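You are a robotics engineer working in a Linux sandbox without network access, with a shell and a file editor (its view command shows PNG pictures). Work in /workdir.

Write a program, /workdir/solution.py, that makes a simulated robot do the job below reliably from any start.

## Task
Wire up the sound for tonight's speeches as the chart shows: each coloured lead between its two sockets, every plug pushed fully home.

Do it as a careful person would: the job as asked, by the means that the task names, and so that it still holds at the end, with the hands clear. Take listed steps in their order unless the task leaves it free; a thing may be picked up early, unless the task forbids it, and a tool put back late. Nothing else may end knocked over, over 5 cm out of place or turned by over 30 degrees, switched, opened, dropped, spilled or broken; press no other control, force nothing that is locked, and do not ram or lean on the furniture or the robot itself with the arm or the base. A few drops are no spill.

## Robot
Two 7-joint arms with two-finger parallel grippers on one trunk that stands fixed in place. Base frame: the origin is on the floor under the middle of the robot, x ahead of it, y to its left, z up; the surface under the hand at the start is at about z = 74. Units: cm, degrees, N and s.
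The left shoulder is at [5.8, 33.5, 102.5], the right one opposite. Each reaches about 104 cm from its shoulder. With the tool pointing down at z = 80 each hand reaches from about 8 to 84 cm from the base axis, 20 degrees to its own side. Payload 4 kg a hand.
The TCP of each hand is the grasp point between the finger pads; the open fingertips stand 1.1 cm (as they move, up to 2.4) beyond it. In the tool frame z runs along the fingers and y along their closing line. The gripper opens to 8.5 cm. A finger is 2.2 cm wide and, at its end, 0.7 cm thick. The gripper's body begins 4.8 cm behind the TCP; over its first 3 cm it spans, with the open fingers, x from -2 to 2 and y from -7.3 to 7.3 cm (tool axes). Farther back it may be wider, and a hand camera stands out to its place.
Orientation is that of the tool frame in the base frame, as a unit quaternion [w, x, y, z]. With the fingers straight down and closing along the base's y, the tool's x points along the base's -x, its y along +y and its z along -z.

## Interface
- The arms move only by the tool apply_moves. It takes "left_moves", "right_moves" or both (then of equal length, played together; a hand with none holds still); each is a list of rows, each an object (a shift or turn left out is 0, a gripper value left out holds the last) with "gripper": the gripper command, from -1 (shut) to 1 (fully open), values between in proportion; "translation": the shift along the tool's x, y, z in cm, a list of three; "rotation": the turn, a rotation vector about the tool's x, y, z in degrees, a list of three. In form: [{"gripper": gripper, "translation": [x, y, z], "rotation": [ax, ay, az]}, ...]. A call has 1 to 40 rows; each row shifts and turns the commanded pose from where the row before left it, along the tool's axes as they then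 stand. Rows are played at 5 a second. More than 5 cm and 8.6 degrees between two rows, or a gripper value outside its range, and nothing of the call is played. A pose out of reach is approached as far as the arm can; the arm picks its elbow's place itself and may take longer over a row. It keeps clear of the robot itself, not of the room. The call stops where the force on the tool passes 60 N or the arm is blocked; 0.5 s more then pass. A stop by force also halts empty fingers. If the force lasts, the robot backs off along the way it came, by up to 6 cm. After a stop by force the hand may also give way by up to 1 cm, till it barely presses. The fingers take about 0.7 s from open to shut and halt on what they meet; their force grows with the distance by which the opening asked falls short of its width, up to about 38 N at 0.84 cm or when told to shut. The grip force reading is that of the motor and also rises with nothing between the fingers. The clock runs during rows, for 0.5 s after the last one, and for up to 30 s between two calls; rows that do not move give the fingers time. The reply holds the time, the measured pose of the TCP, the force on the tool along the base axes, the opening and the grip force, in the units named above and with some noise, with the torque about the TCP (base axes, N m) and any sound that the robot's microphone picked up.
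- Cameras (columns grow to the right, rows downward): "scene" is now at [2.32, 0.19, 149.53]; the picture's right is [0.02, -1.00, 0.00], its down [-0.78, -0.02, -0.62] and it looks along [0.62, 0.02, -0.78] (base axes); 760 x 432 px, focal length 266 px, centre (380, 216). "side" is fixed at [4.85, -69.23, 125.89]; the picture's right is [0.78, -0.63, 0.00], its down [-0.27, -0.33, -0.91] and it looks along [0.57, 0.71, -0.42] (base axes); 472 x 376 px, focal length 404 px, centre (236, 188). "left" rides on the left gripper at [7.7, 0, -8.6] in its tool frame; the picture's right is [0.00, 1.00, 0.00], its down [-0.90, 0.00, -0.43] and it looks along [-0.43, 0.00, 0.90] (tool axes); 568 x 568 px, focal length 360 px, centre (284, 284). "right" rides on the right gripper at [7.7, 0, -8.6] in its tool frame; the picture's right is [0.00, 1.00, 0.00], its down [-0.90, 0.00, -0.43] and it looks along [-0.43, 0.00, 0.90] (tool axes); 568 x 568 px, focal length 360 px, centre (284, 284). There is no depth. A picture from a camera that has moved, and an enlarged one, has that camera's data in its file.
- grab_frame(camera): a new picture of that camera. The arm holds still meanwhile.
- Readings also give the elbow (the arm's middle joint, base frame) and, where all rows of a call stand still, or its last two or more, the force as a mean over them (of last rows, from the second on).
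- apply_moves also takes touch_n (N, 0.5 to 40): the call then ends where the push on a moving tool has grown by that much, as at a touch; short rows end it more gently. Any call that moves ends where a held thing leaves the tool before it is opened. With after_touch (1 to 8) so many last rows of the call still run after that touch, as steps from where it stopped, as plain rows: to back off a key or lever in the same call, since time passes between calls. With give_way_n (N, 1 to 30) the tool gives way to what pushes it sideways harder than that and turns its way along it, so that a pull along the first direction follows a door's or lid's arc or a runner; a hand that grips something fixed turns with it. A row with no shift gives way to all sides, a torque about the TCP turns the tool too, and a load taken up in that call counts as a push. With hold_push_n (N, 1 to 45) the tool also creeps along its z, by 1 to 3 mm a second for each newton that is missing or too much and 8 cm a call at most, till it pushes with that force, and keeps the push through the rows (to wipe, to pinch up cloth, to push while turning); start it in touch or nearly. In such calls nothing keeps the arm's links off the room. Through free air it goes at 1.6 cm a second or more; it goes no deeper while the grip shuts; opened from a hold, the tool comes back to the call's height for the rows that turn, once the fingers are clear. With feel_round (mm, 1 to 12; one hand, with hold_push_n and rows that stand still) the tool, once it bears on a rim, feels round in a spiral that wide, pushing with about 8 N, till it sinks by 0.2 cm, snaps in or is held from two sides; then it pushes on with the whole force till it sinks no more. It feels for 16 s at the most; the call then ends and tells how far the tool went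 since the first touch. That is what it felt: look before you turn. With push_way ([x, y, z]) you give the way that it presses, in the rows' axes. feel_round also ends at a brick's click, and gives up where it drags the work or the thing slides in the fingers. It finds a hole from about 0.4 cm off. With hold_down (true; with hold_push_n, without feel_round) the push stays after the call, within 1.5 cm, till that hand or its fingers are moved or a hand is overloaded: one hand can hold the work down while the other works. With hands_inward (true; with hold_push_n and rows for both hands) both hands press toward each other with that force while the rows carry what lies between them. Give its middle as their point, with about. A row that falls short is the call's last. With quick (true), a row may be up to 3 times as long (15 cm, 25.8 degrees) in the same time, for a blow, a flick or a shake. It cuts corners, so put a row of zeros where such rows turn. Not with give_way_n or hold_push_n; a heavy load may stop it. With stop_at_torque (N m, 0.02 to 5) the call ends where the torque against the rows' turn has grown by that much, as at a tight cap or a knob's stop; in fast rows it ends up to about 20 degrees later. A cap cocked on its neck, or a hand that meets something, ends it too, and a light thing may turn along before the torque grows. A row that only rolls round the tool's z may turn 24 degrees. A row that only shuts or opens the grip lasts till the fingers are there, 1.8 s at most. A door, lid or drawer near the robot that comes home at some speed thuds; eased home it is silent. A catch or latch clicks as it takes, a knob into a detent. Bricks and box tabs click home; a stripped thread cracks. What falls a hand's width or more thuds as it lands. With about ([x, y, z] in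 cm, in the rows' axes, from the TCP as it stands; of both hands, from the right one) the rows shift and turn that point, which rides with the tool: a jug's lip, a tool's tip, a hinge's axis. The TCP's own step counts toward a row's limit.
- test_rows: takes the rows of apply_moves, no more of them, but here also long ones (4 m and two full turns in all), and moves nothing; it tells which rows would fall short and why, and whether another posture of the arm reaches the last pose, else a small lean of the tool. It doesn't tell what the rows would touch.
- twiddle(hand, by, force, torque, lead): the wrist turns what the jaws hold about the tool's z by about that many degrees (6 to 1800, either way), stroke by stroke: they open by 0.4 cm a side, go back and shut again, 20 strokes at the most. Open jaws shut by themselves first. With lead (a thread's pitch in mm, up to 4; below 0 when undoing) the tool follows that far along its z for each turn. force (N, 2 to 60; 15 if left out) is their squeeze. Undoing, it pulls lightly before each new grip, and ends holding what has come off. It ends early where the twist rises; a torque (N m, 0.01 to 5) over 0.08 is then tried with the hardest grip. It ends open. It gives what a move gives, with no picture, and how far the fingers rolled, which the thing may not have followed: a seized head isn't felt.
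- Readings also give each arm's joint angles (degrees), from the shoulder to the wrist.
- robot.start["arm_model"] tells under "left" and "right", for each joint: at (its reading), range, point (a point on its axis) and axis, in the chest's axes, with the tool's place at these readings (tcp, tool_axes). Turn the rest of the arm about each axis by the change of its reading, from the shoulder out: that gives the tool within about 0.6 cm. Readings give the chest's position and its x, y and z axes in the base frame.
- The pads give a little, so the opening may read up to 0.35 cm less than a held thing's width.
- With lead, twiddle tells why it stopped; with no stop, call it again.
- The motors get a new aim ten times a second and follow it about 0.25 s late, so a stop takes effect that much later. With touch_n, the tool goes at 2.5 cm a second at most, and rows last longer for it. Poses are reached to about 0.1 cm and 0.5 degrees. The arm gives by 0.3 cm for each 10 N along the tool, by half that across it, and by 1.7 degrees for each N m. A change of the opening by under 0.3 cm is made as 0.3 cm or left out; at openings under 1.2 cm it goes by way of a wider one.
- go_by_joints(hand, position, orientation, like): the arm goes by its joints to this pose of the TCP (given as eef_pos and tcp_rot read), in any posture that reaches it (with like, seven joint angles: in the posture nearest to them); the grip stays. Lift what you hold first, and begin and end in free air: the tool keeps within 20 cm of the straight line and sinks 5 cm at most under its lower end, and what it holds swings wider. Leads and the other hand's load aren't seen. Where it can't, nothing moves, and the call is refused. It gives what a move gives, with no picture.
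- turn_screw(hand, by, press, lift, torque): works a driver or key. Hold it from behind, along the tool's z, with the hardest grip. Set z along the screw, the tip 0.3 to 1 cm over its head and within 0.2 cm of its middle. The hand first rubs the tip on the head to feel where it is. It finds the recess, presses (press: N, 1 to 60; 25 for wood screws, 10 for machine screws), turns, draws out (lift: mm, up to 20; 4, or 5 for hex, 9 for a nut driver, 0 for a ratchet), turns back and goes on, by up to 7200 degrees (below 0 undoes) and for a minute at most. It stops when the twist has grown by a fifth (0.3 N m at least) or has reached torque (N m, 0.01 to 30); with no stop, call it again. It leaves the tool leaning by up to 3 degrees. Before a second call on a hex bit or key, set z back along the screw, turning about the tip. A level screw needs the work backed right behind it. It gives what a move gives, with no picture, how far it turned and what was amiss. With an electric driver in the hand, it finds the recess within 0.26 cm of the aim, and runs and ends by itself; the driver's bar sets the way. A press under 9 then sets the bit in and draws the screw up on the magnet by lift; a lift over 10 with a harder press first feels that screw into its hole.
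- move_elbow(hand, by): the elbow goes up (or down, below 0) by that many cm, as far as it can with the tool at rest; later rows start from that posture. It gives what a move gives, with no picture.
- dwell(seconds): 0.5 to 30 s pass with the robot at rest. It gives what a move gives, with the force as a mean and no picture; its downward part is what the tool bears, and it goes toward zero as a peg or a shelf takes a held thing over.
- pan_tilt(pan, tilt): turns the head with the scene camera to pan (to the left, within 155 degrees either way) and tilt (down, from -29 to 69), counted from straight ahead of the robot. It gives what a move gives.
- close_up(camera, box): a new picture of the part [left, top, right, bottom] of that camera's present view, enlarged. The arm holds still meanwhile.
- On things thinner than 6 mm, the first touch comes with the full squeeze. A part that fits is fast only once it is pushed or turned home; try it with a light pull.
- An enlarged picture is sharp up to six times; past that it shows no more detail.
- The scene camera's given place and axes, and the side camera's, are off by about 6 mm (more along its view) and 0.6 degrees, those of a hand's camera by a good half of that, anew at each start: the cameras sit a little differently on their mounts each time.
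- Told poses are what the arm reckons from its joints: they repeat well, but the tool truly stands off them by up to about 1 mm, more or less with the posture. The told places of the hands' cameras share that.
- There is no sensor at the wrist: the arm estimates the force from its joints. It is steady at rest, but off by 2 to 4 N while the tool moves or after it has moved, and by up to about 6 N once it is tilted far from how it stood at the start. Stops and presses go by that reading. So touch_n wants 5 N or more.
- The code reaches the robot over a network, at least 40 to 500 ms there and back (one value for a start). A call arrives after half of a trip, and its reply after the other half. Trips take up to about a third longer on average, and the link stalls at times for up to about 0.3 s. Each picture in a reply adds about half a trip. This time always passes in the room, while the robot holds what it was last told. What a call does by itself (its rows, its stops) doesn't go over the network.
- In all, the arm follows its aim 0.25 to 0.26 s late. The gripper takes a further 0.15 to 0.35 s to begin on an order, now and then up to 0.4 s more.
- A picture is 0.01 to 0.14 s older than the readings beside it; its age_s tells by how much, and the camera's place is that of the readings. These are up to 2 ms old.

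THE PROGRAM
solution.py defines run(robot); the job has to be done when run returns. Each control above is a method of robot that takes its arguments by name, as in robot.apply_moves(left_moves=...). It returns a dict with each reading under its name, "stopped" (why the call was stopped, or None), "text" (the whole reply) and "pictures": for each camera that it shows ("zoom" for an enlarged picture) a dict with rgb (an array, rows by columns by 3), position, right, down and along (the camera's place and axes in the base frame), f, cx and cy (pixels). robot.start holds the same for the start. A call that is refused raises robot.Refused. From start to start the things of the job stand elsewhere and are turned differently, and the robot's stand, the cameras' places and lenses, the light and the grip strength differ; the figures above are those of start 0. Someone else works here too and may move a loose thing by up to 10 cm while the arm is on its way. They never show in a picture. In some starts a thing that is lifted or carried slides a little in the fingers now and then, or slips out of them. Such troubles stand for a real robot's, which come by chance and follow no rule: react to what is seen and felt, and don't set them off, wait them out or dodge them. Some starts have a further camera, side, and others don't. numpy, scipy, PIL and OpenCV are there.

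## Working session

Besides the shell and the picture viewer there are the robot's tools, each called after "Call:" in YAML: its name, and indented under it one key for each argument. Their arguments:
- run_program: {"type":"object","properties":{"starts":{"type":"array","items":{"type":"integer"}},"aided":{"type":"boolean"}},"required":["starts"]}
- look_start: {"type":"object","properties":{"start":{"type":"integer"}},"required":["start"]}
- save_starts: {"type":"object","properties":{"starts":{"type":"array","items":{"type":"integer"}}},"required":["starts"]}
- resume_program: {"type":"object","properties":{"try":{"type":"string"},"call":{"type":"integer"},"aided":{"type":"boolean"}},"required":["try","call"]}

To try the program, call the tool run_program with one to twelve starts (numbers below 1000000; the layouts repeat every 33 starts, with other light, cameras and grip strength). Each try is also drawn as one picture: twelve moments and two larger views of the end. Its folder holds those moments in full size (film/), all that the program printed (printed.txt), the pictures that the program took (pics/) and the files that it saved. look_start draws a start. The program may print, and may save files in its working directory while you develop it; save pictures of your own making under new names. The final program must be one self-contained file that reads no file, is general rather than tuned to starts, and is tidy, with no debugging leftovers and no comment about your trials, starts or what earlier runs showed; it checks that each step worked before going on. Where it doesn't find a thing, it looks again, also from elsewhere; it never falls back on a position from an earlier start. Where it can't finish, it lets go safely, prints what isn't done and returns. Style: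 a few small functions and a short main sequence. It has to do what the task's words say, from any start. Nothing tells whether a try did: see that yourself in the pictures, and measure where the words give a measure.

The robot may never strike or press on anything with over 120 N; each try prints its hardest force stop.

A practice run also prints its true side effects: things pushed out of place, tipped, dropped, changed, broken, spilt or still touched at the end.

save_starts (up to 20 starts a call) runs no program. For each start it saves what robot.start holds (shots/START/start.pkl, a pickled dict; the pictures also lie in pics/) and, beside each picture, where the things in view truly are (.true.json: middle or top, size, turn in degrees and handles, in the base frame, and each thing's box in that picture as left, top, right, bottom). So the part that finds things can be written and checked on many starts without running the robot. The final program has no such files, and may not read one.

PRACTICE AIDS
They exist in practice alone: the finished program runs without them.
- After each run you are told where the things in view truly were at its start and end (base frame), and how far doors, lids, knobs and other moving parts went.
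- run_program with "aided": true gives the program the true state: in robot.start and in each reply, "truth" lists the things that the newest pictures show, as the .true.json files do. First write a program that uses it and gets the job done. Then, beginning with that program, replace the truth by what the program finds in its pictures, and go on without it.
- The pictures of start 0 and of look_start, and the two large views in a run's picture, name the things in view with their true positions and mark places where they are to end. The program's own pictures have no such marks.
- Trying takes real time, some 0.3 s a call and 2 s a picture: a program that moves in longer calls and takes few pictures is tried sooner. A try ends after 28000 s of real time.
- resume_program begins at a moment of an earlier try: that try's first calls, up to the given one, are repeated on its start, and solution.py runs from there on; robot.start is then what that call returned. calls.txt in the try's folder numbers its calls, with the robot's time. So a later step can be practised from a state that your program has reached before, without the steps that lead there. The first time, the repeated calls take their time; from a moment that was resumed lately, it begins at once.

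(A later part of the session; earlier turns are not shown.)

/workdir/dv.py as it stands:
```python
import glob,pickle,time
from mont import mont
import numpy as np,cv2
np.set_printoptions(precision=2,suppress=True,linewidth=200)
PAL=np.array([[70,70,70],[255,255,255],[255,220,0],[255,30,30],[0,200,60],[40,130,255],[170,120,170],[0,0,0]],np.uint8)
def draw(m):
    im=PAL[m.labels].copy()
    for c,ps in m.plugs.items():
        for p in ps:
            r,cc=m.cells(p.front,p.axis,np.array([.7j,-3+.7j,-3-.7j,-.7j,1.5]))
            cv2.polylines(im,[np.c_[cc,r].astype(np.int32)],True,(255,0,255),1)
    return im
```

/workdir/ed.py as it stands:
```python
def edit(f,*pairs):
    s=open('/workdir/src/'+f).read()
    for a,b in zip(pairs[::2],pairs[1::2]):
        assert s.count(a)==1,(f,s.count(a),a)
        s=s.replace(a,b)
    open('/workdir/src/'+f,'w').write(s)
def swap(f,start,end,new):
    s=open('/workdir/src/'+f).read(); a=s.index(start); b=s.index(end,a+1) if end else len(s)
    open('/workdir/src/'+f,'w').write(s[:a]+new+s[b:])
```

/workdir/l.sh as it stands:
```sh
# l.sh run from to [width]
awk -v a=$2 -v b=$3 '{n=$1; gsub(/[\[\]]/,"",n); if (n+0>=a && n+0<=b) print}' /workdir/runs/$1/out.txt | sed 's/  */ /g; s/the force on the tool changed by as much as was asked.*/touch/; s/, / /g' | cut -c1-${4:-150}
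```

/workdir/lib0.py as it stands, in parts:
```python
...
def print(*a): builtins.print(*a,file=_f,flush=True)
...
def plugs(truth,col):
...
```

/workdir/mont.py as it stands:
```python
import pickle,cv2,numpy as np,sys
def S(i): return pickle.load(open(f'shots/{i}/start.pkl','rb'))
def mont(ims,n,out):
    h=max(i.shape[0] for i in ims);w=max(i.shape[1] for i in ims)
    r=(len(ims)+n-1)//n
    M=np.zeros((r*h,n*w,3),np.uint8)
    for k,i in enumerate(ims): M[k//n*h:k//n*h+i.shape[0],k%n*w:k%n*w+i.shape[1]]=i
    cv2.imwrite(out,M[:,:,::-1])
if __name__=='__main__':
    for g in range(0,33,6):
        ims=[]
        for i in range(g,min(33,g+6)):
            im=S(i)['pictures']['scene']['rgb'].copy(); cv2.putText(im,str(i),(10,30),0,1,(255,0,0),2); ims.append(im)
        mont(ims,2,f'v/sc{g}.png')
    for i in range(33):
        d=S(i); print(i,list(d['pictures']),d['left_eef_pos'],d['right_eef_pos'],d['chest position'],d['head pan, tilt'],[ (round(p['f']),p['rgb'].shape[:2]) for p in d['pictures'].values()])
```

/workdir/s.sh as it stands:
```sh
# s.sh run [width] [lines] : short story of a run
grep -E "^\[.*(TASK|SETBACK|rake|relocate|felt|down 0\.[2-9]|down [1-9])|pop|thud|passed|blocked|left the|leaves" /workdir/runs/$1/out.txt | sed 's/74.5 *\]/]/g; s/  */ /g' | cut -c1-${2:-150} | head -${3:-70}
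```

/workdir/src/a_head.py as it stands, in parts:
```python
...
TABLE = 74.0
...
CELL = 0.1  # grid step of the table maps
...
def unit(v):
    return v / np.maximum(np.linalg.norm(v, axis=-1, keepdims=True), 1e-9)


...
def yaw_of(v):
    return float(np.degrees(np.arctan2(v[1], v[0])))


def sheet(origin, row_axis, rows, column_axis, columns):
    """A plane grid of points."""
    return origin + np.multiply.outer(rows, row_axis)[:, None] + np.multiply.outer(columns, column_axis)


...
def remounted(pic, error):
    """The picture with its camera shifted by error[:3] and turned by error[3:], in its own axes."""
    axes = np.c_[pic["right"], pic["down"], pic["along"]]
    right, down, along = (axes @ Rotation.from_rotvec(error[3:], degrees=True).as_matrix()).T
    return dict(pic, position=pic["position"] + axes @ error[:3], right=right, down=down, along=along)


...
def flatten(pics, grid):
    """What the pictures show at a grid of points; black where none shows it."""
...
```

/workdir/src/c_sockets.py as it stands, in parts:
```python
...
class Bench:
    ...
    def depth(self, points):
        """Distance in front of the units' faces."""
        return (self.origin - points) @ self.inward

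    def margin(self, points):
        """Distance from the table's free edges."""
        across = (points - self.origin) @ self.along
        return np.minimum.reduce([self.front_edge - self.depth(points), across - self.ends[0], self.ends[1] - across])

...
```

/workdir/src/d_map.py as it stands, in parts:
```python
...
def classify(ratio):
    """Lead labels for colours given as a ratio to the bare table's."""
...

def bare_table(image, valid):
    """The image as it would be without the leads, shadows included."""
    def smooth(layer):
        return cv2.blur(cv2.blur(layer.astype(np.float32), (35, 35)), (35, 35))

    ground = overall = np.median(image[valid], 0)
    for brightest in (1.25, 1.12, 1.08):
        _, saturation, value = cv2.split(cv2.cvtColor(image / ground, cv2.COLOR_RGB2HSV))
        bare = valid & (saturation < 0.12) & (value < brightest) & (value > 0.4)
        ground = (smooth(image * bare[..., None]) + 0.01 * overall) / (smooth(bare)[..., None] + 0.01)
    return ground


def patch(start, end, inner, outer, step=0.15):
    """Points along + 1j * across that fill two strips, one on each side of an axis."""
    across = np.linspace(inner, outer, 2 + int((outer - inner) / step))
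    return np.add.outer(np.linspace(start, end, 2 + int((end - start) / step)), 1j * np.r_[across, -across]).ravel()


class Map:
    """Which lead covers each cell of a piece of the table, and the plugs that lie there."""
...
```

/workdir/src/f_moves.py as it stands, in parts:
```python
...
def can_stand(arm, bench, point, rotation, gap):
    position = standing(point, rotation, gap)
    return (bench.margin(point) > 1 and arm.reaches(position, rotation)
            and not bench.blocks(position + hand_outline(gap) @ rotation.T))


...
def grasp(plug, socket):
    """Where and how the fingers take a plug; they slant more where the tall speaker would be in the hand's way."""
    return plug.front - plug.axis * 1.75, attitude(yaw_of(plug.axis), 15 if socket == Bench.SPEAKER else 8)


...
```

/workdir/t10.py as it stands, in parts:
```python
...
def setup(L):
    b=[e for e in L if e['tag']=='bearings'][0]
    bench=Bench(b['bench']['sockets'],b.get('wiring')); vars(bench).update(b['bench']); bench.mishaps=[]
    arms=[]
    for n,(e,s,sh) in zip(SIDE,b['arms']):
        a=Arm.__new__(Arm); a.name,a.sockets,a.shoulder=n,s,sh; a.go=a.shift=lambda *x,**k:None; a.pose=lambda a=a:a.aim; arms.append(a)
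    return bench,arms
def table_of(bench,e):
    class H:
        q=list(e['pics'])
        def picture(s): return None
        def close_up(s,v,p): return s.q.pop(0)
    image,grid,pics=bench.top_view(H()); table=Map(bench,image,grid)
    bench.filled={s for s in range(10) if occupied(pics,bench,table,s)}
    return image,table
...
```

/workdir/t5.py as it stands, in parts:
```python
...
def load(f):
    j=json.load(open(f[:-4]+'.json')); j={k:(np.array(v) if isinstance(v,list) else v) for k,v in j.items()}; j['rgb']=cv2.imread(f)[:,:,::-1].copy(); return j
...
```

```bash
cd /workdir; for s in 0 14 29 32; do echo == $s; sh s.sh 018_start$s 130 45; done; ls runs/018_start14/pics | head -20; ls runs/018_start14/pics | wc -l
```

```text
== 0
[54] TASK 2 yellow [61.58 11.98 ] 74.15 True None True 0
[54] rake left [60.12 6.68 ] 0 8 0
[66] TASK 8 green [ 62.81 -17.8 ] -67.85 True None True 0
[73] relocate right [58.46 -7.37 ] 11.3 [-12.12 7. 0. ] 20.14 [53.58 -9.03 ]
[83] TASK 2 yellow [54.97 10.86 ] 34.15 True left False 0
[136] TASK 3 yellow [ 50.15 -10.83 ] -94.85 True left True 0
[143] relocate left [52.07 8.46 ] 19.39 [ 3.62 13.52 0. ] 15.86 [52.46 2.86 ]
[153] TASK 3 yellow [53.28 -0.28 ] -88.85 True left False 0
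[190] TASK 0 white [51.87 35.7 ] 99.15 True left False 0
[208] felt [0.6 0.02 0.04] [([62.5, 40.5, 77.3], 87.0, 89), ([54.4, 27.7, 74.7], 21.0, 89)]
[225] TASK 1 white [55.24 26.36 ] -69.85 True left True 0
[232] relocate left [51.53 32.96 ] 7.57 [-5.66 5.66 0. ] 6.27 [49.59 32.02 ]
[242] TASK 1 white [52.66 34.31 ] -25.85 True left False 0
[244] SETBACK the white plug is not where it was seen
[249] TASK 1 white [52.66 34.31 ] -25.85 True left True 0
[256] relocate left [47.31 36.87 ] 5.93 [-2. -3.46 0. ] 4.44 [50.66 30.85 ]
[266] TASK 1 white [50.2 29.75 ] -34.85 True left False 0
[268] SETBACK the white plug is not where it was seen
[273] TASK 7 red [ 48.28 -21.64 ] -92.85 True right False 0
[320] TASK 5 red [48.14 22.05 ] 92.15 True left True 0
[328] relocate left [48.83 13.97 ] 8.11 [ 2.85 -10.63 0. ] 7.94 [50.99 11.43 ]
[338] TASK 5 red [52.78 12.48 ] 70.15 True left False 0
[388] TASK 1 white [50.22 29.82 ] -33.85 True left True 0
[396] relocate left [45.38 32.83 ] 5.7 [-2.83 2.83 0. ] 5.12 [47.39 32.65 ]
[406] TASK 1 white [46.21 31.13 ] -50.85 True left False 0
[426] felt [ 0.53 0.05 -0.04] [([63.0, 40.5, 77.2], 90.0, 91), ([62.5, 30.0, 77.2], 90.0, 90)]
[441] TASK 9 blue [ 45.2 -36.35 ] -85.85 True right False 0
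[478] TASK 6 blue [45.78 11.24 ] 84.15 True right False 0
[484] down 0.35
[486] relocate right [45.54 9.54 ] 1.72 [ 6.93 -4. 0. ] 6.74 [52.71 7.24 ]
[496] TASK 6 blue [52.76 7.27 ] 87.15 True right False 0
[515] felt [ 0.92 -0.11 -0.05] [([62.6, -5.5, 77.2], -96.0, 89), ([63.2, -36.2, 77.2], -114.0, 90)]
[535] TASK 8 green [60.21 -9.89 ] -37.85 True None True 0
[542] relocate right [54.3 -5.16 ] 7.57 [-5.2 -3. 0. ] 9.38 [ 55.01 -12.89 ]
[552] TASK 8 green [ 54.82 -13. ] -37.85 True right False 0
[588] TASK 4 green [50.99 25.84 ] 80.15 True left True 8.51
[596] relocate left [49.5 15.03 ] 10.92 [-5.5 -9.53 0. ] 8.43 [47.05 15.98 ]
[607] TASK 4 green [46.22 16.14 ] 74.15 True left False 0
== 14
[55] TASK 0 white [60.14 43.29 ] 90.98 True None True 0
[55] rake left [60.22 38.72 ] 0 8 0
[67] TASK 7 red [60.01 -6.99 ] -80.02 True None True 0
[67] rake right [59.19 -2.16 ] 0 8 0
[79] TASK 0 white [56.29 43.19 ] 92.98 True left False 0
[99] felt [ 0.47 0.03 -0.03] [([62.5, 45.5, 77.1], 90.0, 92), ([57.9, 17.0, 74.6], 24.0, 90)]
[113] TASK 1 white [58.79 15.53 ] -65.02 True left False 0
[121] down 0.34
[123] relocate left [57.92 17.07 ] 1.77 [-7.78 7.78 0. ] 8.01 [51.01 23.3 ]
[133] TASK 1 white [51.12 23.44 ] -64.02 True left False 0
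[135] SETBACK the white plug is not where it was seen
[140] TASK 1 white [51.07 23.49 ] -64.02 True left True 0
[147] relocate left [48.46 28.07 ] 5.27 [0. 4. 0.] 5.12 [51.07 27.49 ]
[157] TASK 1 white [51.12 27.58 ] -45.02 True left False 0
[159] SETBACK the white plug is not where it was seen
[164] TASK 2 yellow [55.16 19.84 ] 91.98 True left False 0
[169] down 0.28
[214] TASK 3 yellow [53.31 -3.45 ] -68.02 True left False 0
[252] TASK 7 red [57.86 -6.96 ] -84.02 True right False 0
[301] TASK 5 red [51.7 22.67 ] 66.98 True left True 0
[310] relocate left [49.07 16.31 ] 6.88 [-2.07 -7.73 0. ] 6.77 [49.63 14.94 ]
[320] TASK 5 red [49.59 14.85 ] 64.98 True left False 0
[338] felt [ 1.8 -0.04 0.02] [([62.8, 5.5, 77.2], -89.0, 90), ([64.0, -13.0, 77.2], -94.0, 90)]
[371] TASK 1 white [50.99 27.75 ] -44.02 True left True 0
[378] relocate left [42.26 39.94 ] 15.0 [4. 6.93 0. ] 6.22 [49.86 32.31 ]
[388] TASK 1 white [46.92 32.36 ] -55.02 True left False 0
[390] SETBACK the white plug is not where it was seen
[395] TASK 9 blue [39.77 -8.25 ] -97.02 True right False 0
[451] TASK 6 blue [44.79 16.39 ] 86.98 True right False 0
[488] TASK 8 green [ 40.34 -40.91 ] -92.02 True right False 0
[524] TASK 4 green [46.03 21.98 ] 94.98 True left False 0
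[530] down 0.23
[533] relocate left [46.09 20.02 ] 1.96 [5.8 1.55 0. ] 5.94 [51.83 23.54 ]
[544] TASK 4 green [51.98 23.84 ] 92.98 True left True 0
[552] relocate left [51.75 15.22 ] 8.62 [ -0. -11. 0.] 6.98 [51.97 12.84 ]
[562] TASK 4 green [53.76 13.09 ] 59.98 True left False 0
[581] felt [ 0.97 -0.04 0.04] [([62.7, 11.4, 77.2], -88.0, 90), ([63.2, -24.8, 77.2], -93.0, 90)]
[599] TASK 1 white [47.64 21.2 ] -63.02 True left True 3.0
[606] relocate left [45.13 25.9 ] 5.33 [-2. 3.46 0. ] 6.04 [45.64 24.67 ]
[616] TASK 1 white [46.28 24.88 ] -57.02 True left False 0
[618] SETBACK the white plug is not where it was seen
[623] TASK 1 white [46.3 24.95 ] -56.02 True left True 0
[630] relocate left [43.16 29.25 ] 5.33 [1.04 3.86 0. ] 5.29 [47.34 28.81 ]
[640] TASK 1 white [47.7 29.06 ] -49.02 True left False 0
[642] SETBACK the white plug is not where it was seen
== 29
[54] TASK 2 yellow [65.55 12.01 ] 80.07 True None True 0
[54] rake left [64.71 6.93 ] 0 8 0
[66] TASK 0 white [52.68 35.47 ] 105.07 True left False 0
[83] felt [0.41 0.03 0.01] [([67.6, 40.5, 77.2], -87.0, 91), ([60.5, 8.7, 74.8], -154.0, 85)]
[98] TASK 1 white [61.14 7.3 ] -72.93 True left True 0
[105] down 0.32
[106] SETBACK something lies under the fingers
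[111] TASK 1 white [61.14 7.3 ] -72.93 True left True 0
[117] down 0.29
[119] relocate left [57.95 20.24 ] 13.33 [-5.95 22.22 0. ] 12.06 [55.35 29.55 ]
[129] TASK 1 white [54.04 28.02 ] -49.93 True left False 0
[131] SETBACK the white plug is not where it was seen
[136] TASK 2 yellow [65.03 12.07 ] 81.07 True None True 0
[136] rake left [64.01 5.75 ] 90 0 -38
[148] TASK 1 white [54.04 28.02 ] -49.93 True left True 0
[168] felt [ 0.73 0.02 -0.04] [([68.0, 40.5, 77.2], -89.0, 91), ([67.7, 30.0, 77.2], -87.0, 89)]
[181] TASK 2 yellow [60.74 12.13 ] 90.07 True left False 0
[189] down 0.5
[191] relocate left [60.34 10.11 ] 2.06 [-5.8 1.55 0. ] 7.06 [54.95 13.68 ]
[202] TASK 2 yellow [54.36 13.81 ] 97.07 True left False 0
[256] TASK 3 yellow [57.18 -9.66 ] -81.93 True left True 0
[263] relocate left [56. 11.09 ] 20.78 [4. 6.93 0. ] 15.66 [57.89 -2.66 ]
[273] TASK 3 yellow [58.77 -6.32 ] -87.93 True left False 0
[292] felt [1.63 0.04 0.01] [([69.0, 23.0, 77.2], 90.0, 90), ([67.8, 12.5, 77.2], 90.0, 90)]
[328] TASK 7 red [ 55.56 -11.05 ] -99.93 True right False 0
[348] felt [ 1.74 -0.02 -0.02] [([54.2, 8.3, 74.7], 161.0, 90), ([67.8, -18.0, 77.2], 89.0, 90)]
[385] TASK 5 red [54.59 9.07 ] 69.07 True left False 0
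[423] TASK 8 green [ 47.89 -33. ] -101.93 True right False 0
[455] TASK 4 green [62.52 19.46 ] 67.07 True left False 0
[464] relocate left [61.65 17.53 ] 2.12 [-9.9 -9.9 0. ] 9.06 [52.62 9.56 ]
[466] SETBACK the left arm was held up
[476] TASK 4 green [56.75 11.65 ] 62.07 True left True 0
[485] relocate right [ 43.33 -14.16 ] 29.09 [ 9.9 -9.9 0. ] 8.75 [56.08 4.89 ]
[495] TASK 4 green [55.27 4.13 ] 57.07 True left False 0
[504] SETBACK the fingers did not close on the green plug alone
[510] TASK 4 green [58.04 2.85 ] 38.07 True left False 0
[539] TASK 9 blue [ 46.12 -10.6 ] -131.93 True None True 0
[547] relocate left [57.25 5.63 ] 19.72 [-5.8 1.55 0. ] 10.65 [ 46.12 -10.6 ]
[557] TASK 9 blue [ 47.62 -12.36 ] -113.93 True right False 0
[563] down 0.22
[566] relocate right [ 48.29 -10.55 ] 1.93 [-2.83 -2.83 0. ] 9.38 [ 44.79 -15.18 ]
[577] TASK 9 blue [ 44.38 -15.06 ] -121.93 True right False 0
[613] TASK 6 blue [50.87 -2.78 ] 88.07 True right False 0
[619] down 0.25
[622] relocate right [50.72 -4.72 ] 1.94 [ 7.73 -2.07 0. ] 5.44 [58.59 -4.85 ]
== 32
[54] TASK 0 white [61.74 44.01 ] 83.96 True None True 0
[54] rake left [61.29 39.74 ] 0 25 0
[65] TASK 2 yellow [52.45 15.01 ] 82.96 True left False 0
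[114] TASK 3 yellow [48.67 -9.33 ] -91.04 True left True 0
[121] down 0.26
[123] SETBACK the fingers missed the yellow cord
[129] TASK 3 yellow [48.65 -9.33 ] -92.04 True left True 0
[134] down 0.3
[135] SETBACK something lies under the fingers
[140] TASK 3 yellow [48.65 -9.33 ] -92.04 True left True 0
[146] down 0.3
[147] SETBACK something lies under the fingers
[152] TASK 0 white [56.38 44.37 ] 89.96 True left False 0
[172] felt [ 0.66 -0.01 0.03] [([62.6, 40.5, 77.2], 88.0, 90), ([53.3, 25.3, 74.7], 21.0, 88)]
[188] TASK 1 white [55.1 24.81 ] -18.04 True left False 0
[190] SETBACK the white plug is not where it was seen
[195] TASK 1 white [55.1 24.81 ] -18.04 True left True 0
[204] relocate left [48.74 26.65 ] 6.62 [1.04 3.86 0. ] 8.95 [56.13 28.67 ]
[214] TASK 1 white [55.85 28.15 ] -18.04 True left False 0
[216] SETBACK the white plug is not where it was seen
[221] TASK 1 white [55.85 28.15 ] -18.04 True left True 0
[223] SETBACK the white plug is not where it was seen
[228] TASK 3 yellow [48.65 -9.33 ] -92.04 True left True 0
[282] TASK 7 red [46.79 -5.05 ] -100.04 True right False 0
[334] TASK 5 red [49.79 9.53 ] 60.96 True left False 0
[381] TASK 1 white [51.54 7.42 ] -89.04 True left False 0
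[398] felt [0.66 0.06 0.04] [([63.0, 40.5, 77.2], 85.0, 91), ([62.6, 30.0, 77.2], -84.0, 89)]
[414] TASK 9 blue [ 39.94 -16.91 ] -98.04 True right False 0
[448] TASK 6 blue [45.42 11.27 ] 85.96 True right False 0
[483] TASK 4 green [55.42 18.31 ] 85.96 True left False 0
[516] TASK 8 green [ 50.94 -33.41 ] -82.04 True right False 0
000_left.json
000_left.png
000_right.json
000_right.png
000_scene.json
000_scene.png
000_side.json
000_side.png
010_scene.json
010_scene.png
011_zoom.json
011_zoom.png
012_zoom.json
012_zoom.png
013_scene.json
013_scene.png
014_zoom.json
014_zoom.png
016_left.json
016_left.png
348
```

```bash
cd /workdir && cat t10.py; ls runs/018_start14/pics | grep -E "^(13[3-7]|15[7-9]|16[01]|38[89]|39[01]|61[6-9])" ; cat runs/018_start14/pics/016_left.json
```

```text
# offline: what would the planner do at each logged survey?   t10.py run [from to]
from dv import *
import sys
for f in ('a_head','b_arm','c_sockets','d_map','e_hand','f_moves','g_plan'): exec(open(f'src/{f}.py').read())
np.set_printoptions(precision=1,suppress=True)
def note(*a): print('   ',*[round(float(v),2) if isinstance(v,(float,np.floating)) else v for v in a]); N.append(a)
N=[]
def setup(L):
    b=[e for e in L if e['tag']=='bearings'][0]
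    bench=Bench(b['bench']['sockets'],b.get('wiring')); vars(bench).update(b['bench']); bench.mishaps=[]
    arms=[]
    for n,(e,s,sh) in zip(SIDE,b['arms']):
        a=Arm.__new__(Arm); a.name,a.sockets,a.shoulder=n,s,sh; a.go=a.shift=lambda *x,**k:None; a.pose=lambda a=a:a.aim; arms.append(a)
    return bench,arms
def table_of(bench,e):
    class H:
        q=list(e['pics'])
        def picture(s): return None
        def close_up(s,v,p): return s.q.pop(0)
    image,grid,pics=bench.top_view(H()); table=Map(bench,image,grid)
    bench.filled={s for s in range(10) if occupied(pics,bench,table,s)}
    return image,table
def set_down(*a): pass
def pinch(arm,bench,colour,point,way): R=attitude(yaw_of(way)); arm.aim=standing(point,R,0),R
if __name__=='__main__':
  ims=[]
  for spec in sys.argv[1:]:
    run,*sel=spec.split(':')
    L=pickle.load(open(f'runs/{run}/log.pkl','rb')); bench,arms=setup(L)
    for e in L:
        if e['tag']!='survey' or sel and str(e['n']) not in sel: continue
        image,table=table_of(bench,e); im=np.clip(image,0,255).astype(np.uint8).copy()
        px=lambda p:(int(table.flat(p-table.corner).imag/CELL),int(table.flat(p-table.corner).real/CELL))
        if len(bench.filled)==10: continue
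        t=time.time(); ends=choose(arms,bench,table,Counter()); end=ends[0]; h=hampered(arms,bench,table,end)
        print(run,e['n'],end.socket,end.plug.colour,end.seen,h,round(crowding(table,end.plug,1.3),2),[round(overhang(bench,table,o,3)) for o in ends])
        cv2.circle(im,px(end.plug.front),14,(255,0,255),2)
        if h:
            try: free(arms,bench,table,end)
            except Setback as s: print(s); continue
            if N[-1][0]=='relocate': _,_,hold,_,shift,_,front=N[-1]; cv2.arrowedLine(im,px(hold),px(hold+shift),(0,0,0),2); cv2.circle(im,px(front),8,(0,0,0),2)
            else: cv2.circle(im,px(N[-1][2]),8,(0,255,255),-1)
        cv2.putText(im,f"{run} {e['n']}",(5,330),0,.8,(255,0,255),2); ims.append(cv2.resize(im,(600,180),interpolation=cv2.INTER_AREA))
  mont(ims,3,'v/a.png')
134_scene.json
134_scene.png
135_zoom.json
135_zoom.png
136_zoom.json
136_zoom.png
157_zoom.json
157_zoom.png
158_zoom.json
158_zoom.png
160_left.json
160_left.png
617_left.json
617_left.png
618_zoom.json
618_zoom.png
{"position": [39.04, 41.34, 94.72], "right": [0.0066, 1.0, -0.0019], "down": [0.6362, -0.0026, 0.7716], "along": [0.7715, -0.0063, -0.6362], "f": 360.4, "cx": 284.0, "cy": 284.0, "age_s": 0.044}
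```

```bash
cd /workdir && cat dv.py; cat > t12.py <<'E'
# hand-camera maps of logged runs: t12.py glob colour
from t10 import *
import json
COL=np.array([[90,90,90],[255,255,255],[255,220,0],[255,0,0],[0,200,0],[0,120,255],[255,0,255],[0,0,0]],np.uint8)
def looks(d):
    L=pickle.load(open(d+'/log.pkl','rb')); bench,arms=setup(L); b=[e for e in L if e['tag']=='bearings'][0]
    for f in sorted(glob.glob(d+'/pics/*_left.json')+glob.glob(d+'/pics/*_right.json'),key=lambda f:int(f.split('/')[-1].split('_')[0])):
        j=json.load(open(f)); h=j['position'][2]-8.6-11-TABLE
        if abs(j['along'][2]+0.902)>0.01 or not 0<h<1: continue
        pic={k:np.array(v) for k,v in j.items()}; pic['rgb']=cv2.imread(f[:-4]+'png')[...,::-1]
        back=unit(-pic['along']*[1,1,0]); point=np.r_[(pic['position']-back*5.7)[:2],TABLE+h]
        pic=remounted(pic,b['arms']['right' in f][0])
        steps=np.arange(-9,9,CELL); grid=sheet(point,-X,steps,-Y,steps)
        yield f,bench,pic,grid,h
if __name__=='__main__':
  ims=[]
  for spec in sys.argv[1:]:
    run,*sel=spec.split(':')
    for f,bench,pic,grid,h in looks('runs/'+run):
        n=int(f.split('/')[-1].split('_')[0])
        if not sel: print(run,n,grid[90,90],round(yaw_of(pic['along']))); continue
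        if str(n) not in sel: continue
        image=flatten([pic],grid); t=Map(bench,image,grid)
        print(n,{c:[(p.front[:2],round(yaw_of(p.axis))) for p in v] for c,v in t.plugs.items() if v},t.grey)
        ims.append(np.vstack([cv2.resize(x,(360,360)) for x in (pic['rgb'],np.clip(image,0,255).astype(np.uint8),COL[t.labels])]))
  if ims: mont(ims,len(ims),'v/a.png')
E
python3 t12.py 018_start14 018_start32 018_start29 018_start0 | awk '$NF<-10 && $NF>-66'
```

```text
import glob,pickle,time
from mont import mont
import numpy as np,cv2
np.set_printoptions(precision=2,suppress=True,linewidth=200)
PAL=np.array([[70,70,70],[255,255,255],[255,220,0],[255,30,30],[0,200,60],[40,130,255],[170,120,170],[0,0,0]],np.uint8)
def draw(m):
    im=PAL[m.labels].copy()
    for c,ps in m.plugs.items():
        for p in ps:
            r,cc=m.cells(p.front,p.axis,np.array([.7j,-3+.7j,-3-.7j,-.7j,1.5]))
            cv2.polylines(im,[np.c_[cc,r].astype(np.int32)],True,(255,0,255),1)
    return im
018_start14 138 [55.5 15.3 74.8] -64
018_start14 160 [51.1 23.4 74.5] -65
018_start14 167 [49.5 26.8 74.2] -64
018_start14 186 [51.2 27.6 74.5] -46
018_start14 428 [46.9 32.4 74.6] -55
018_start14 644 [46.  24.4 74.1] -62
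018_start14 661 [46.3 24.9 74.5] -58
018_start14 668 [44.2 28.  74.2] -58
018_start14 685 [47.7 29.1 74.6] -50
018_start14 692 [45.3 31.9 74.1] -49
018_start14 709 [51.6 31.2 74.5] -39
018_start32 220 [54.1 24.5 74.8] -19
018_start32 227 [50.5 25.8 74.5] -20
018_start32 247 [54.  28.2 74.5] -18
018_start32 254 [54.  28.3 74.6] -18
018_start29 153 [54.1 28.2 74.6] -50
018_start29 173 [54.1 28.2 74.6] -50
018_start0 82 [55.3 -9.  74.4] -63
018_start0 259 [53.4 31.7 74.2] -46
018_start0 277 [52.7 34.3 74.5] -26
018_start0 284 [49.3 36.  74.2] -28
018_start0 302 [50.2 29.8 74.5] -35
018_start0 429 [47.2 31.9 74.1] -36
018_start0 447 [46.2 31.1 74.5] -50
018_start0 579 [54.8 -6.6 74.3] -46
018_start0 596 [ 54.6 -13.   74.6] -37
```

```bash
cd /workdir && python3 t12.py 018_start14:160:709 018_start32:220 018_start29:153 018_start0:277
```

```text
160 {'green': [(array([46.3, 30.8]), 85)], 'yellow': [(array([54.9, 19.7]), 96)], 'white': [(array([53.5, 25.1]), 71), (array([50.6, 14.4]), -90)]} [92.8 94.1 97.3]
709 {'white': [(array([45.6, 22.3]), -107), (array([53.3, 25.6]), 21), (array([54. , 23.3]), 10), (array([47.7, 25.9]), -21)]} [102.1 103.3 106.7]
220 {'green': [(array([55.2, 15.5]), -90)], 'yellow': [(array([63.1, 22.4]), 5)], 'white': [(array([54.8, 24.7]), -18)]} [ 93.2  96.9 104.5]
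153 {'red': [(array([58.1, 36.4]), 95)], 'white': [(array([55. , 19.3]), -88), (array([54.1, 26.7]), 49)]} [106.6 106.7 107.5]
277 {'white': [(array([53.3, 33.3]), 76), (array([56.6, 26.5]), 13)]} [112.2 118.2 123.5]
```

View /workdir/v/a.png

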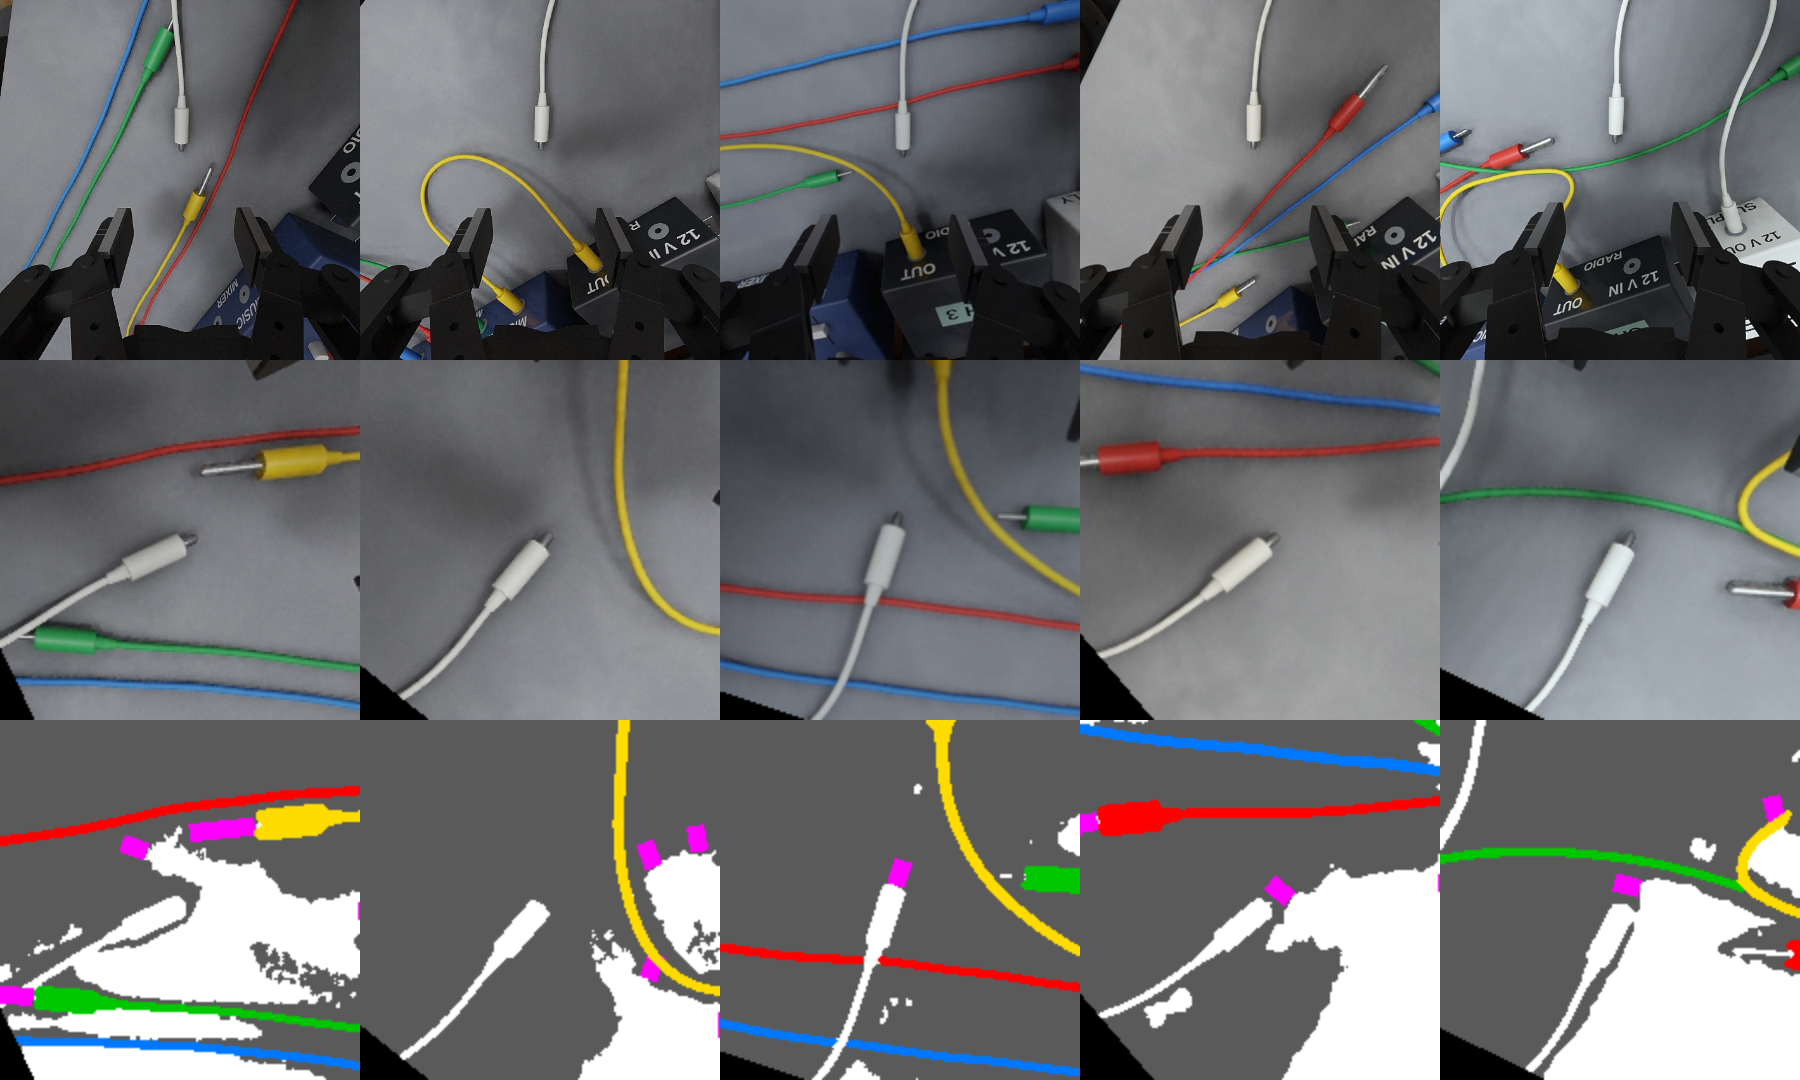

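```bash
cd /workdir && python3 - <<'E'
from ed import *
swap('d_map.py','def bare_table','def patch','''def bare_table(image, valid):
    """The image as it would be without the leads, shadows included."""
    def smooth(layer):
        return cv2.blur(cv2.blur(layer.astype(np.float32), (21, 21)), (21, 21))

    overall = np.median(image[valid], 0)
    ground = rough = cv2.medianBlur(np.where(valid[..., None], image, overall).astype(np.uint8), 61) + np.float32(0.5)
    for _ in range(3):
        _, saturation, value = cv2.split(cv2.cvtColor(image / ground, cv2.COLOR_RGB2HSV))
        bare = valid & (saturation < 0.12) & (value < 1.12) & (value > 0.75)
        ground = (smooth(image * bare[..., None]) + 0.01 * rough) / (smooth(bare)[..., None] + 0.01)
    return ground


''')
E
python3 t12.py 018_start14:160:709 018_start32:220 018_start29:153 018_start0:277
cat > t13.py <<'E'
# all hand maps: white area and white plugs; show the worst
from t12 import *
from multiprocessing import Pool
def one(d):
    out=[]
    for f,bench,pic,grid,h in looks(d):
        image=flatten([pic],grid); t=Map(bench,image,grid)
        out.append(((t.labels==1).sum(),len(t.plugs['white']),f,np.vstack([np.clip(image,0,255).astype(np.uint8),COL[t.labels]])))
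    return out
with Pool(2) as P: R=sum(P.map(one,sorted(glob.glob('runs/'+sys.argv[1]))),[])
R.sort(key=lambda r:-r[0]); print(len(R),[(int(r[0]),r[1]) for r in R[:60]])
mont([r[3] for r in R[:30]],10,'v/a.png')
E
python3 t13.py '01[458]*'
```

```text
160 {'green': [(array([46.3, 30.8]), 85)], 'yellow': [(array([54.9, 19.7]), 96)], 'white': [(array([51. , 23.3]), -64)]} [104.3 105.8 109.6]
709 {'white': [(array([51.4, 31.2]), -40)]} [104.9 106.1 109.6]
220 {'green': [(array([55.2, 15.5]), -90)], 'yellow': [(array([63.1, 22.4]), 5)], 'white': [(array([54.8, 24.7]), -18)]} [ 94.3  98.  105.8]
153 {'red': [(array([58.1, 36.4]), 95)], 'white': [(array([53.9, 27.9]), -51)]} [111.5 111.7 112.5]
277 {'white': [(array([52.5, 34.1]), -28)]} [119.6 125.7 131.5]
271 [(1611, 1), (1280, 2), (1252, 0), (1245, 1), (1181, 1), (1118, 0), (1099, 0), (1092, 1), (1087, 0), (1082, 0), (1078, 0), (1062, 1), (1059, 1), (1049, 0), (1037, 0), (1030, 1), (1030, 0), (1029, 1), (1023, 1), (994, 1), (990, 1), (954, 2), (948, 0), (918, 1), (904, 1), (903, 1), (882, 1), (879, 1), (873, 1), (872, 1), (869, 1), (860, 0), (858, 1), (853, 1), (847, 1), (829, 1), (827, 1), (823, 1), (821, 1), (818, 1), (815, 1), (806, 1), (801, 1), (794, 1), (790, 1), (789, 1), (780, 1), (779, 0), (778, 0), (770, 1), (765, 1), (758, 0), (753, 1), (753, 0), (752, 1), (750, 1), (745, 1), (735, 1), (735, 1), (735, 1)]
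```

View /workdir/v/a.png

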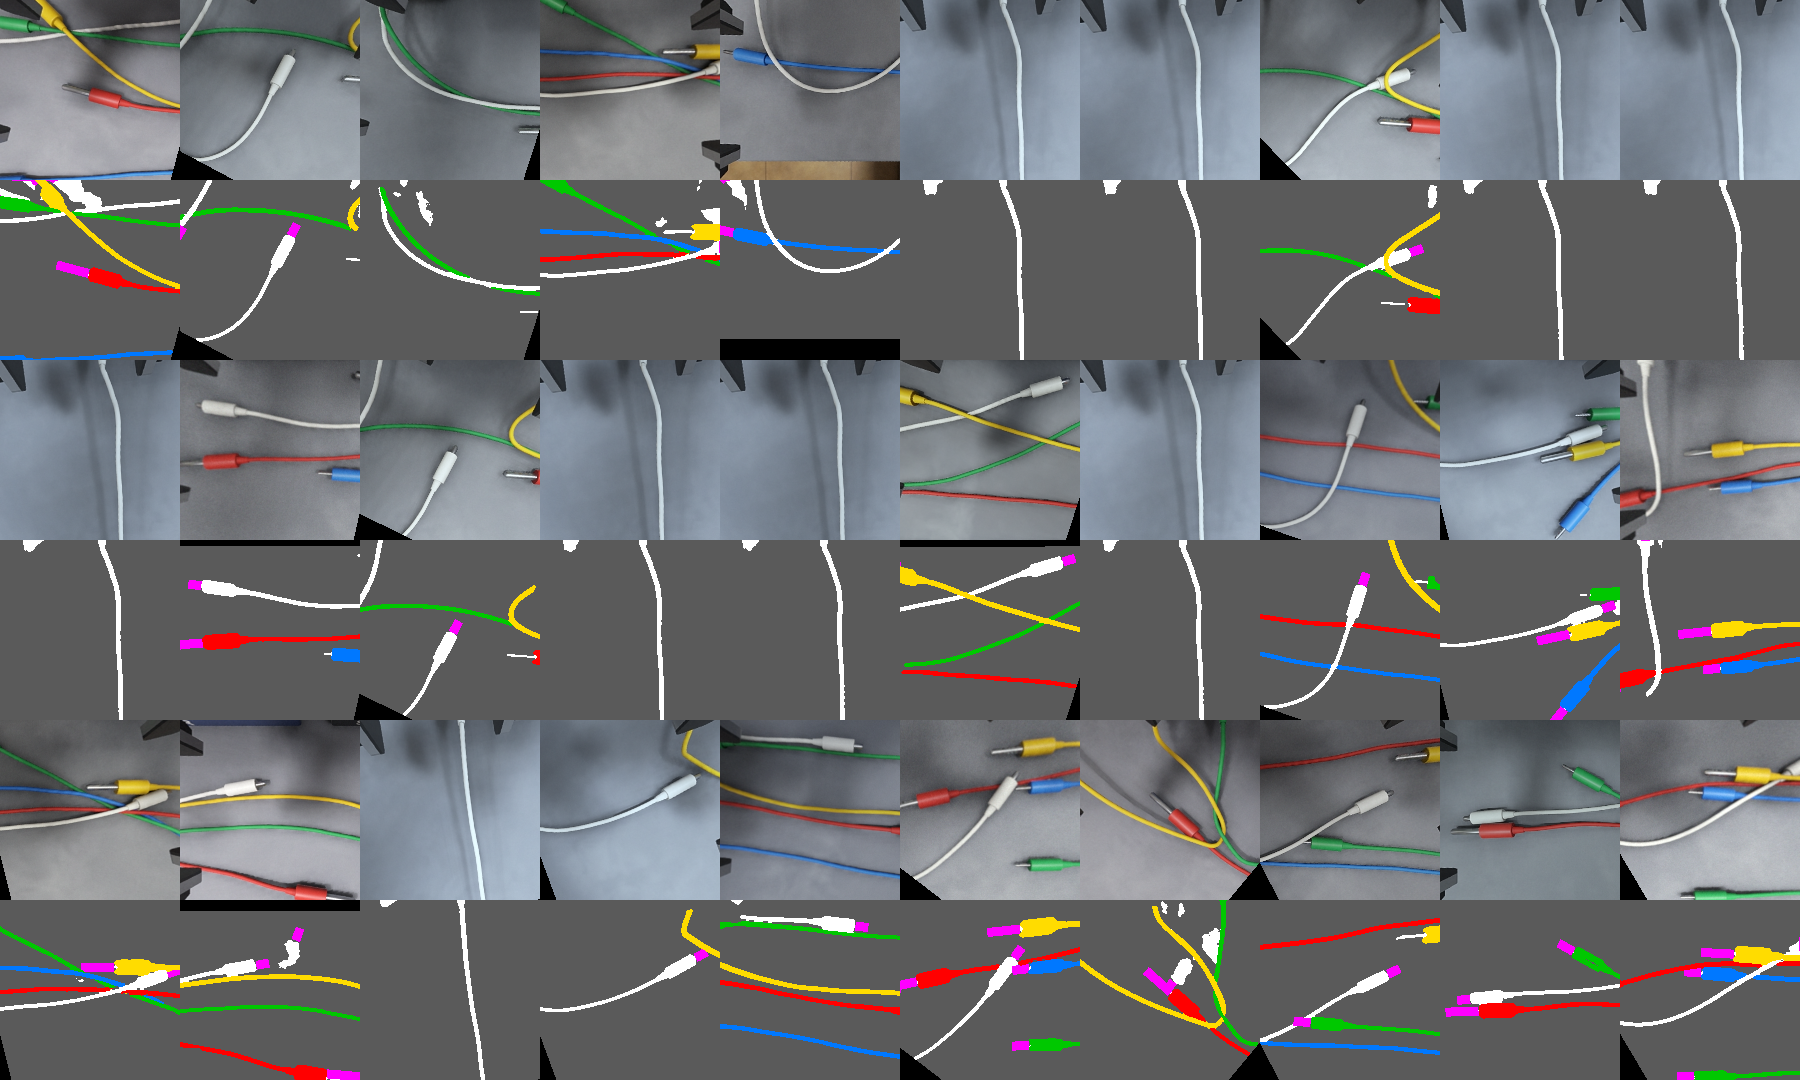

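```bash
cd /workdir && cat > t14.py <<'E'
from t12 import *
for d in sorted(glob.glob('runs/01[458]*')):
    L=pickle.load(open(d+'/log.pkl','rb')); bench,arms=setup(L)
    e=[e for e in L if e['tag']=='survey'][0]
    image,t=table_of(bench,e); valid=t.labels!=7
    r=(image/bare_table(image,valid)).min(2); pk=ndimage.maximum_filter(r,5)
    o=[np.percentile(pk[t.labels==1],[3,10,50,90])*100]
    H=[]
    for f,b,pic,grid,h in looks(d):
        image=flatten([pic],grid); valid=image.any(2)&(b.depth(grid)>.6)&(b.margin(grid)>.5); ratio=image/bare_table(image,valid); l=classify(ratio)
        pk=ndimage.maximum_filter(ratio.min(2),5); H+=list(pk[(l==1)&valid])
    print(d,t.grey,o,np.histogram(H,[1.1,1.2,1.25,1.3,1.35,1.4,1.5,1.7,5])[0])
E
python3 t14.py; sh l.sh 018_start32 186 224 170 | grep -E "^ ?\[?(188|189|190|214|215|216|221|222|223)"
```

```text
runs/014_start0 [157.6 163.7 184. ] [array([136.9, 138.8, 149.4, 172.6])] [  39   15   18   19    4   47 1130 2115]
runs/014_start20 [152.  156.2 162.2] [array([139.6, 153.5, 163.5, 180. ])] [ 423  519  389   80   25  209 1347 1567]
runs/014_start21 [184.  184.  191.3] [array([133.4, 134.6, 137.7, 144.8])] [ 560  738  306  478  512 1392 4795 4233]
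runs/014_start6 [166.9 172.  179.9] [array([145.4, 146.4, 152. , 168.6])] [  16    3    5   18   40  342 1133 1029]
runs/015_start0 [157.7 163.8 184. ] [array([137. , 139. , 149.9, 172.5])] [ 493  570  292  164   60   97  433 3933]
runs/015_start19 [156.8 158.4 168.2] [array([157. , 158.8, 166.3, 176. ])] [ 128  209   77   71   79  882 2857 3793]
runs/015_start20 [152.  156.3 162.5] [array([145.1, 153.9, 163.5, 180.5])] [ 304  366  237  153  218 1319 3155 2711]
runs/015_start21 [184.1 184.1 191.4] [array([133.1, 133.6, 137. , 144.5])] [  80   82   67  180  592 2089 2481 3050]
runs/015_start4 [146.1 143.2 148.6] [array([159.4, 162.3, 165.8, 178.4])] [ 101   82   53   10   13   22  307 1848]
runs/015_start9 [130.9 130.1 129. ] [array([164. , 169.2, 175.8, 184.1])] [  50   69   13   16   42   23  157 1437]
runs/018_start0 [157.9 164.  184.3] [array([136.7, 138.9, 149.4, 172. ])] [ 309  352   99   39   52  562 2406 5957]
runs/018_start13 [167.3 164.8 168.1] [array([149.7, 151.8, 161.1, 188.4])] [ 173   84   26    3    5   34  301 1619]
runs/018_start14 [155.4 159.5 165.3] [array([161.3, 163.4, 168.9, 185.8])] [ 295  278  130   89   69   83 2384 9853]
runs/018_start17 [126.4 136.7 149.3] [array([171. , 178.3, 186.2, 197. ])] [ 223  228   59  115   50   33  103 2293]
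runs/018_start29 [145.1 147.5 149.5] [array([157.4, 159.2, 171.4, 187.4])] [ 512  620  283  261  187  105  529 3909]
runs/018_start32 [156.8 165.8 180.3] [array([141.9, 144.5, 153.5, 173.6])] [  49   92   57   45   41  287 2050 6240]
[188] SURVEY [0 2]
[188] TASK 1 white [55.1 24.81 74.5 ] -18.04 True left False 0
 189 t378.8 l 10r [55.95 23.79 85.87] y-18.6 t0.1 F [0.4 0.3 0.2] g 6.01 J -21 53 -60 88 -132 -67 -29 
[190] SETBACK the white plug is not where it was seen
[214] SURVEY [0 2]
[214] TASK 1 white [55.85 28.15 74.5 ] -18.04 True left False 0
 215 t425.2 l 9r [55.95 27.48 85.6] y-17.8 t-0.3 F [0.1 -0.5 0.2] g 6.04 J -25 52 -59 89 -133 -67 -26 
[216] SETBACK the white plug is not where it was seen
[221] SURVEY [0 2]
[221] TASK 1 white [55.85 28.15 74.5 ] -18.04 True left True 0
 222 t435.8 l 9r [55.9 27.59 85.66] y-17.7 t0.2 F [-0.3 0.8 -0.1] g 6.04 J -25 52 -58 90 -133 -66 -26 
[223] SETBACK the white plug is not where it was seen
```

```bash
cd /workdir && cat > t14.py <<'E'
from t12 import *
d='runs/018_start32'
L=pickle.load(open(d+'/log.pkl','rb')); bench,arms=setup(L); bench.filled={0,2}
for f,b,pic,grid,h in looks(d):
    if '220' in f or '247' in f:
        p=np.array([55.1,24.81,74.6]) if '220' in f else np.array([55.85,28.15,74.6])
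        steps=np.arange(-9,9,CELL); grid=sheet(p,-X,steps,-Y,steps); t=Map(bench,flatten([pic],grid),grid)
        for pl in t.plugs['white']: print(pl,[can_stand(arms[0],bench,*grasp(pl,1),g) for g in (1.4,1.6,2,2.6)])
E
python3 t14.py; python3 t11.py '01[58]*'
```

```text
Plug(colour='white', front=array([54.9, 24.7, 74.6]), axis=array([ 1. , -0.3,  0. ])) [True, True, True, True]
Plug(colour='white', front=array([55.7, 28. , 74.6]), axis=array([ 0.9, -0.3,  0. ])) [True, True, True, True]
1558 39
```

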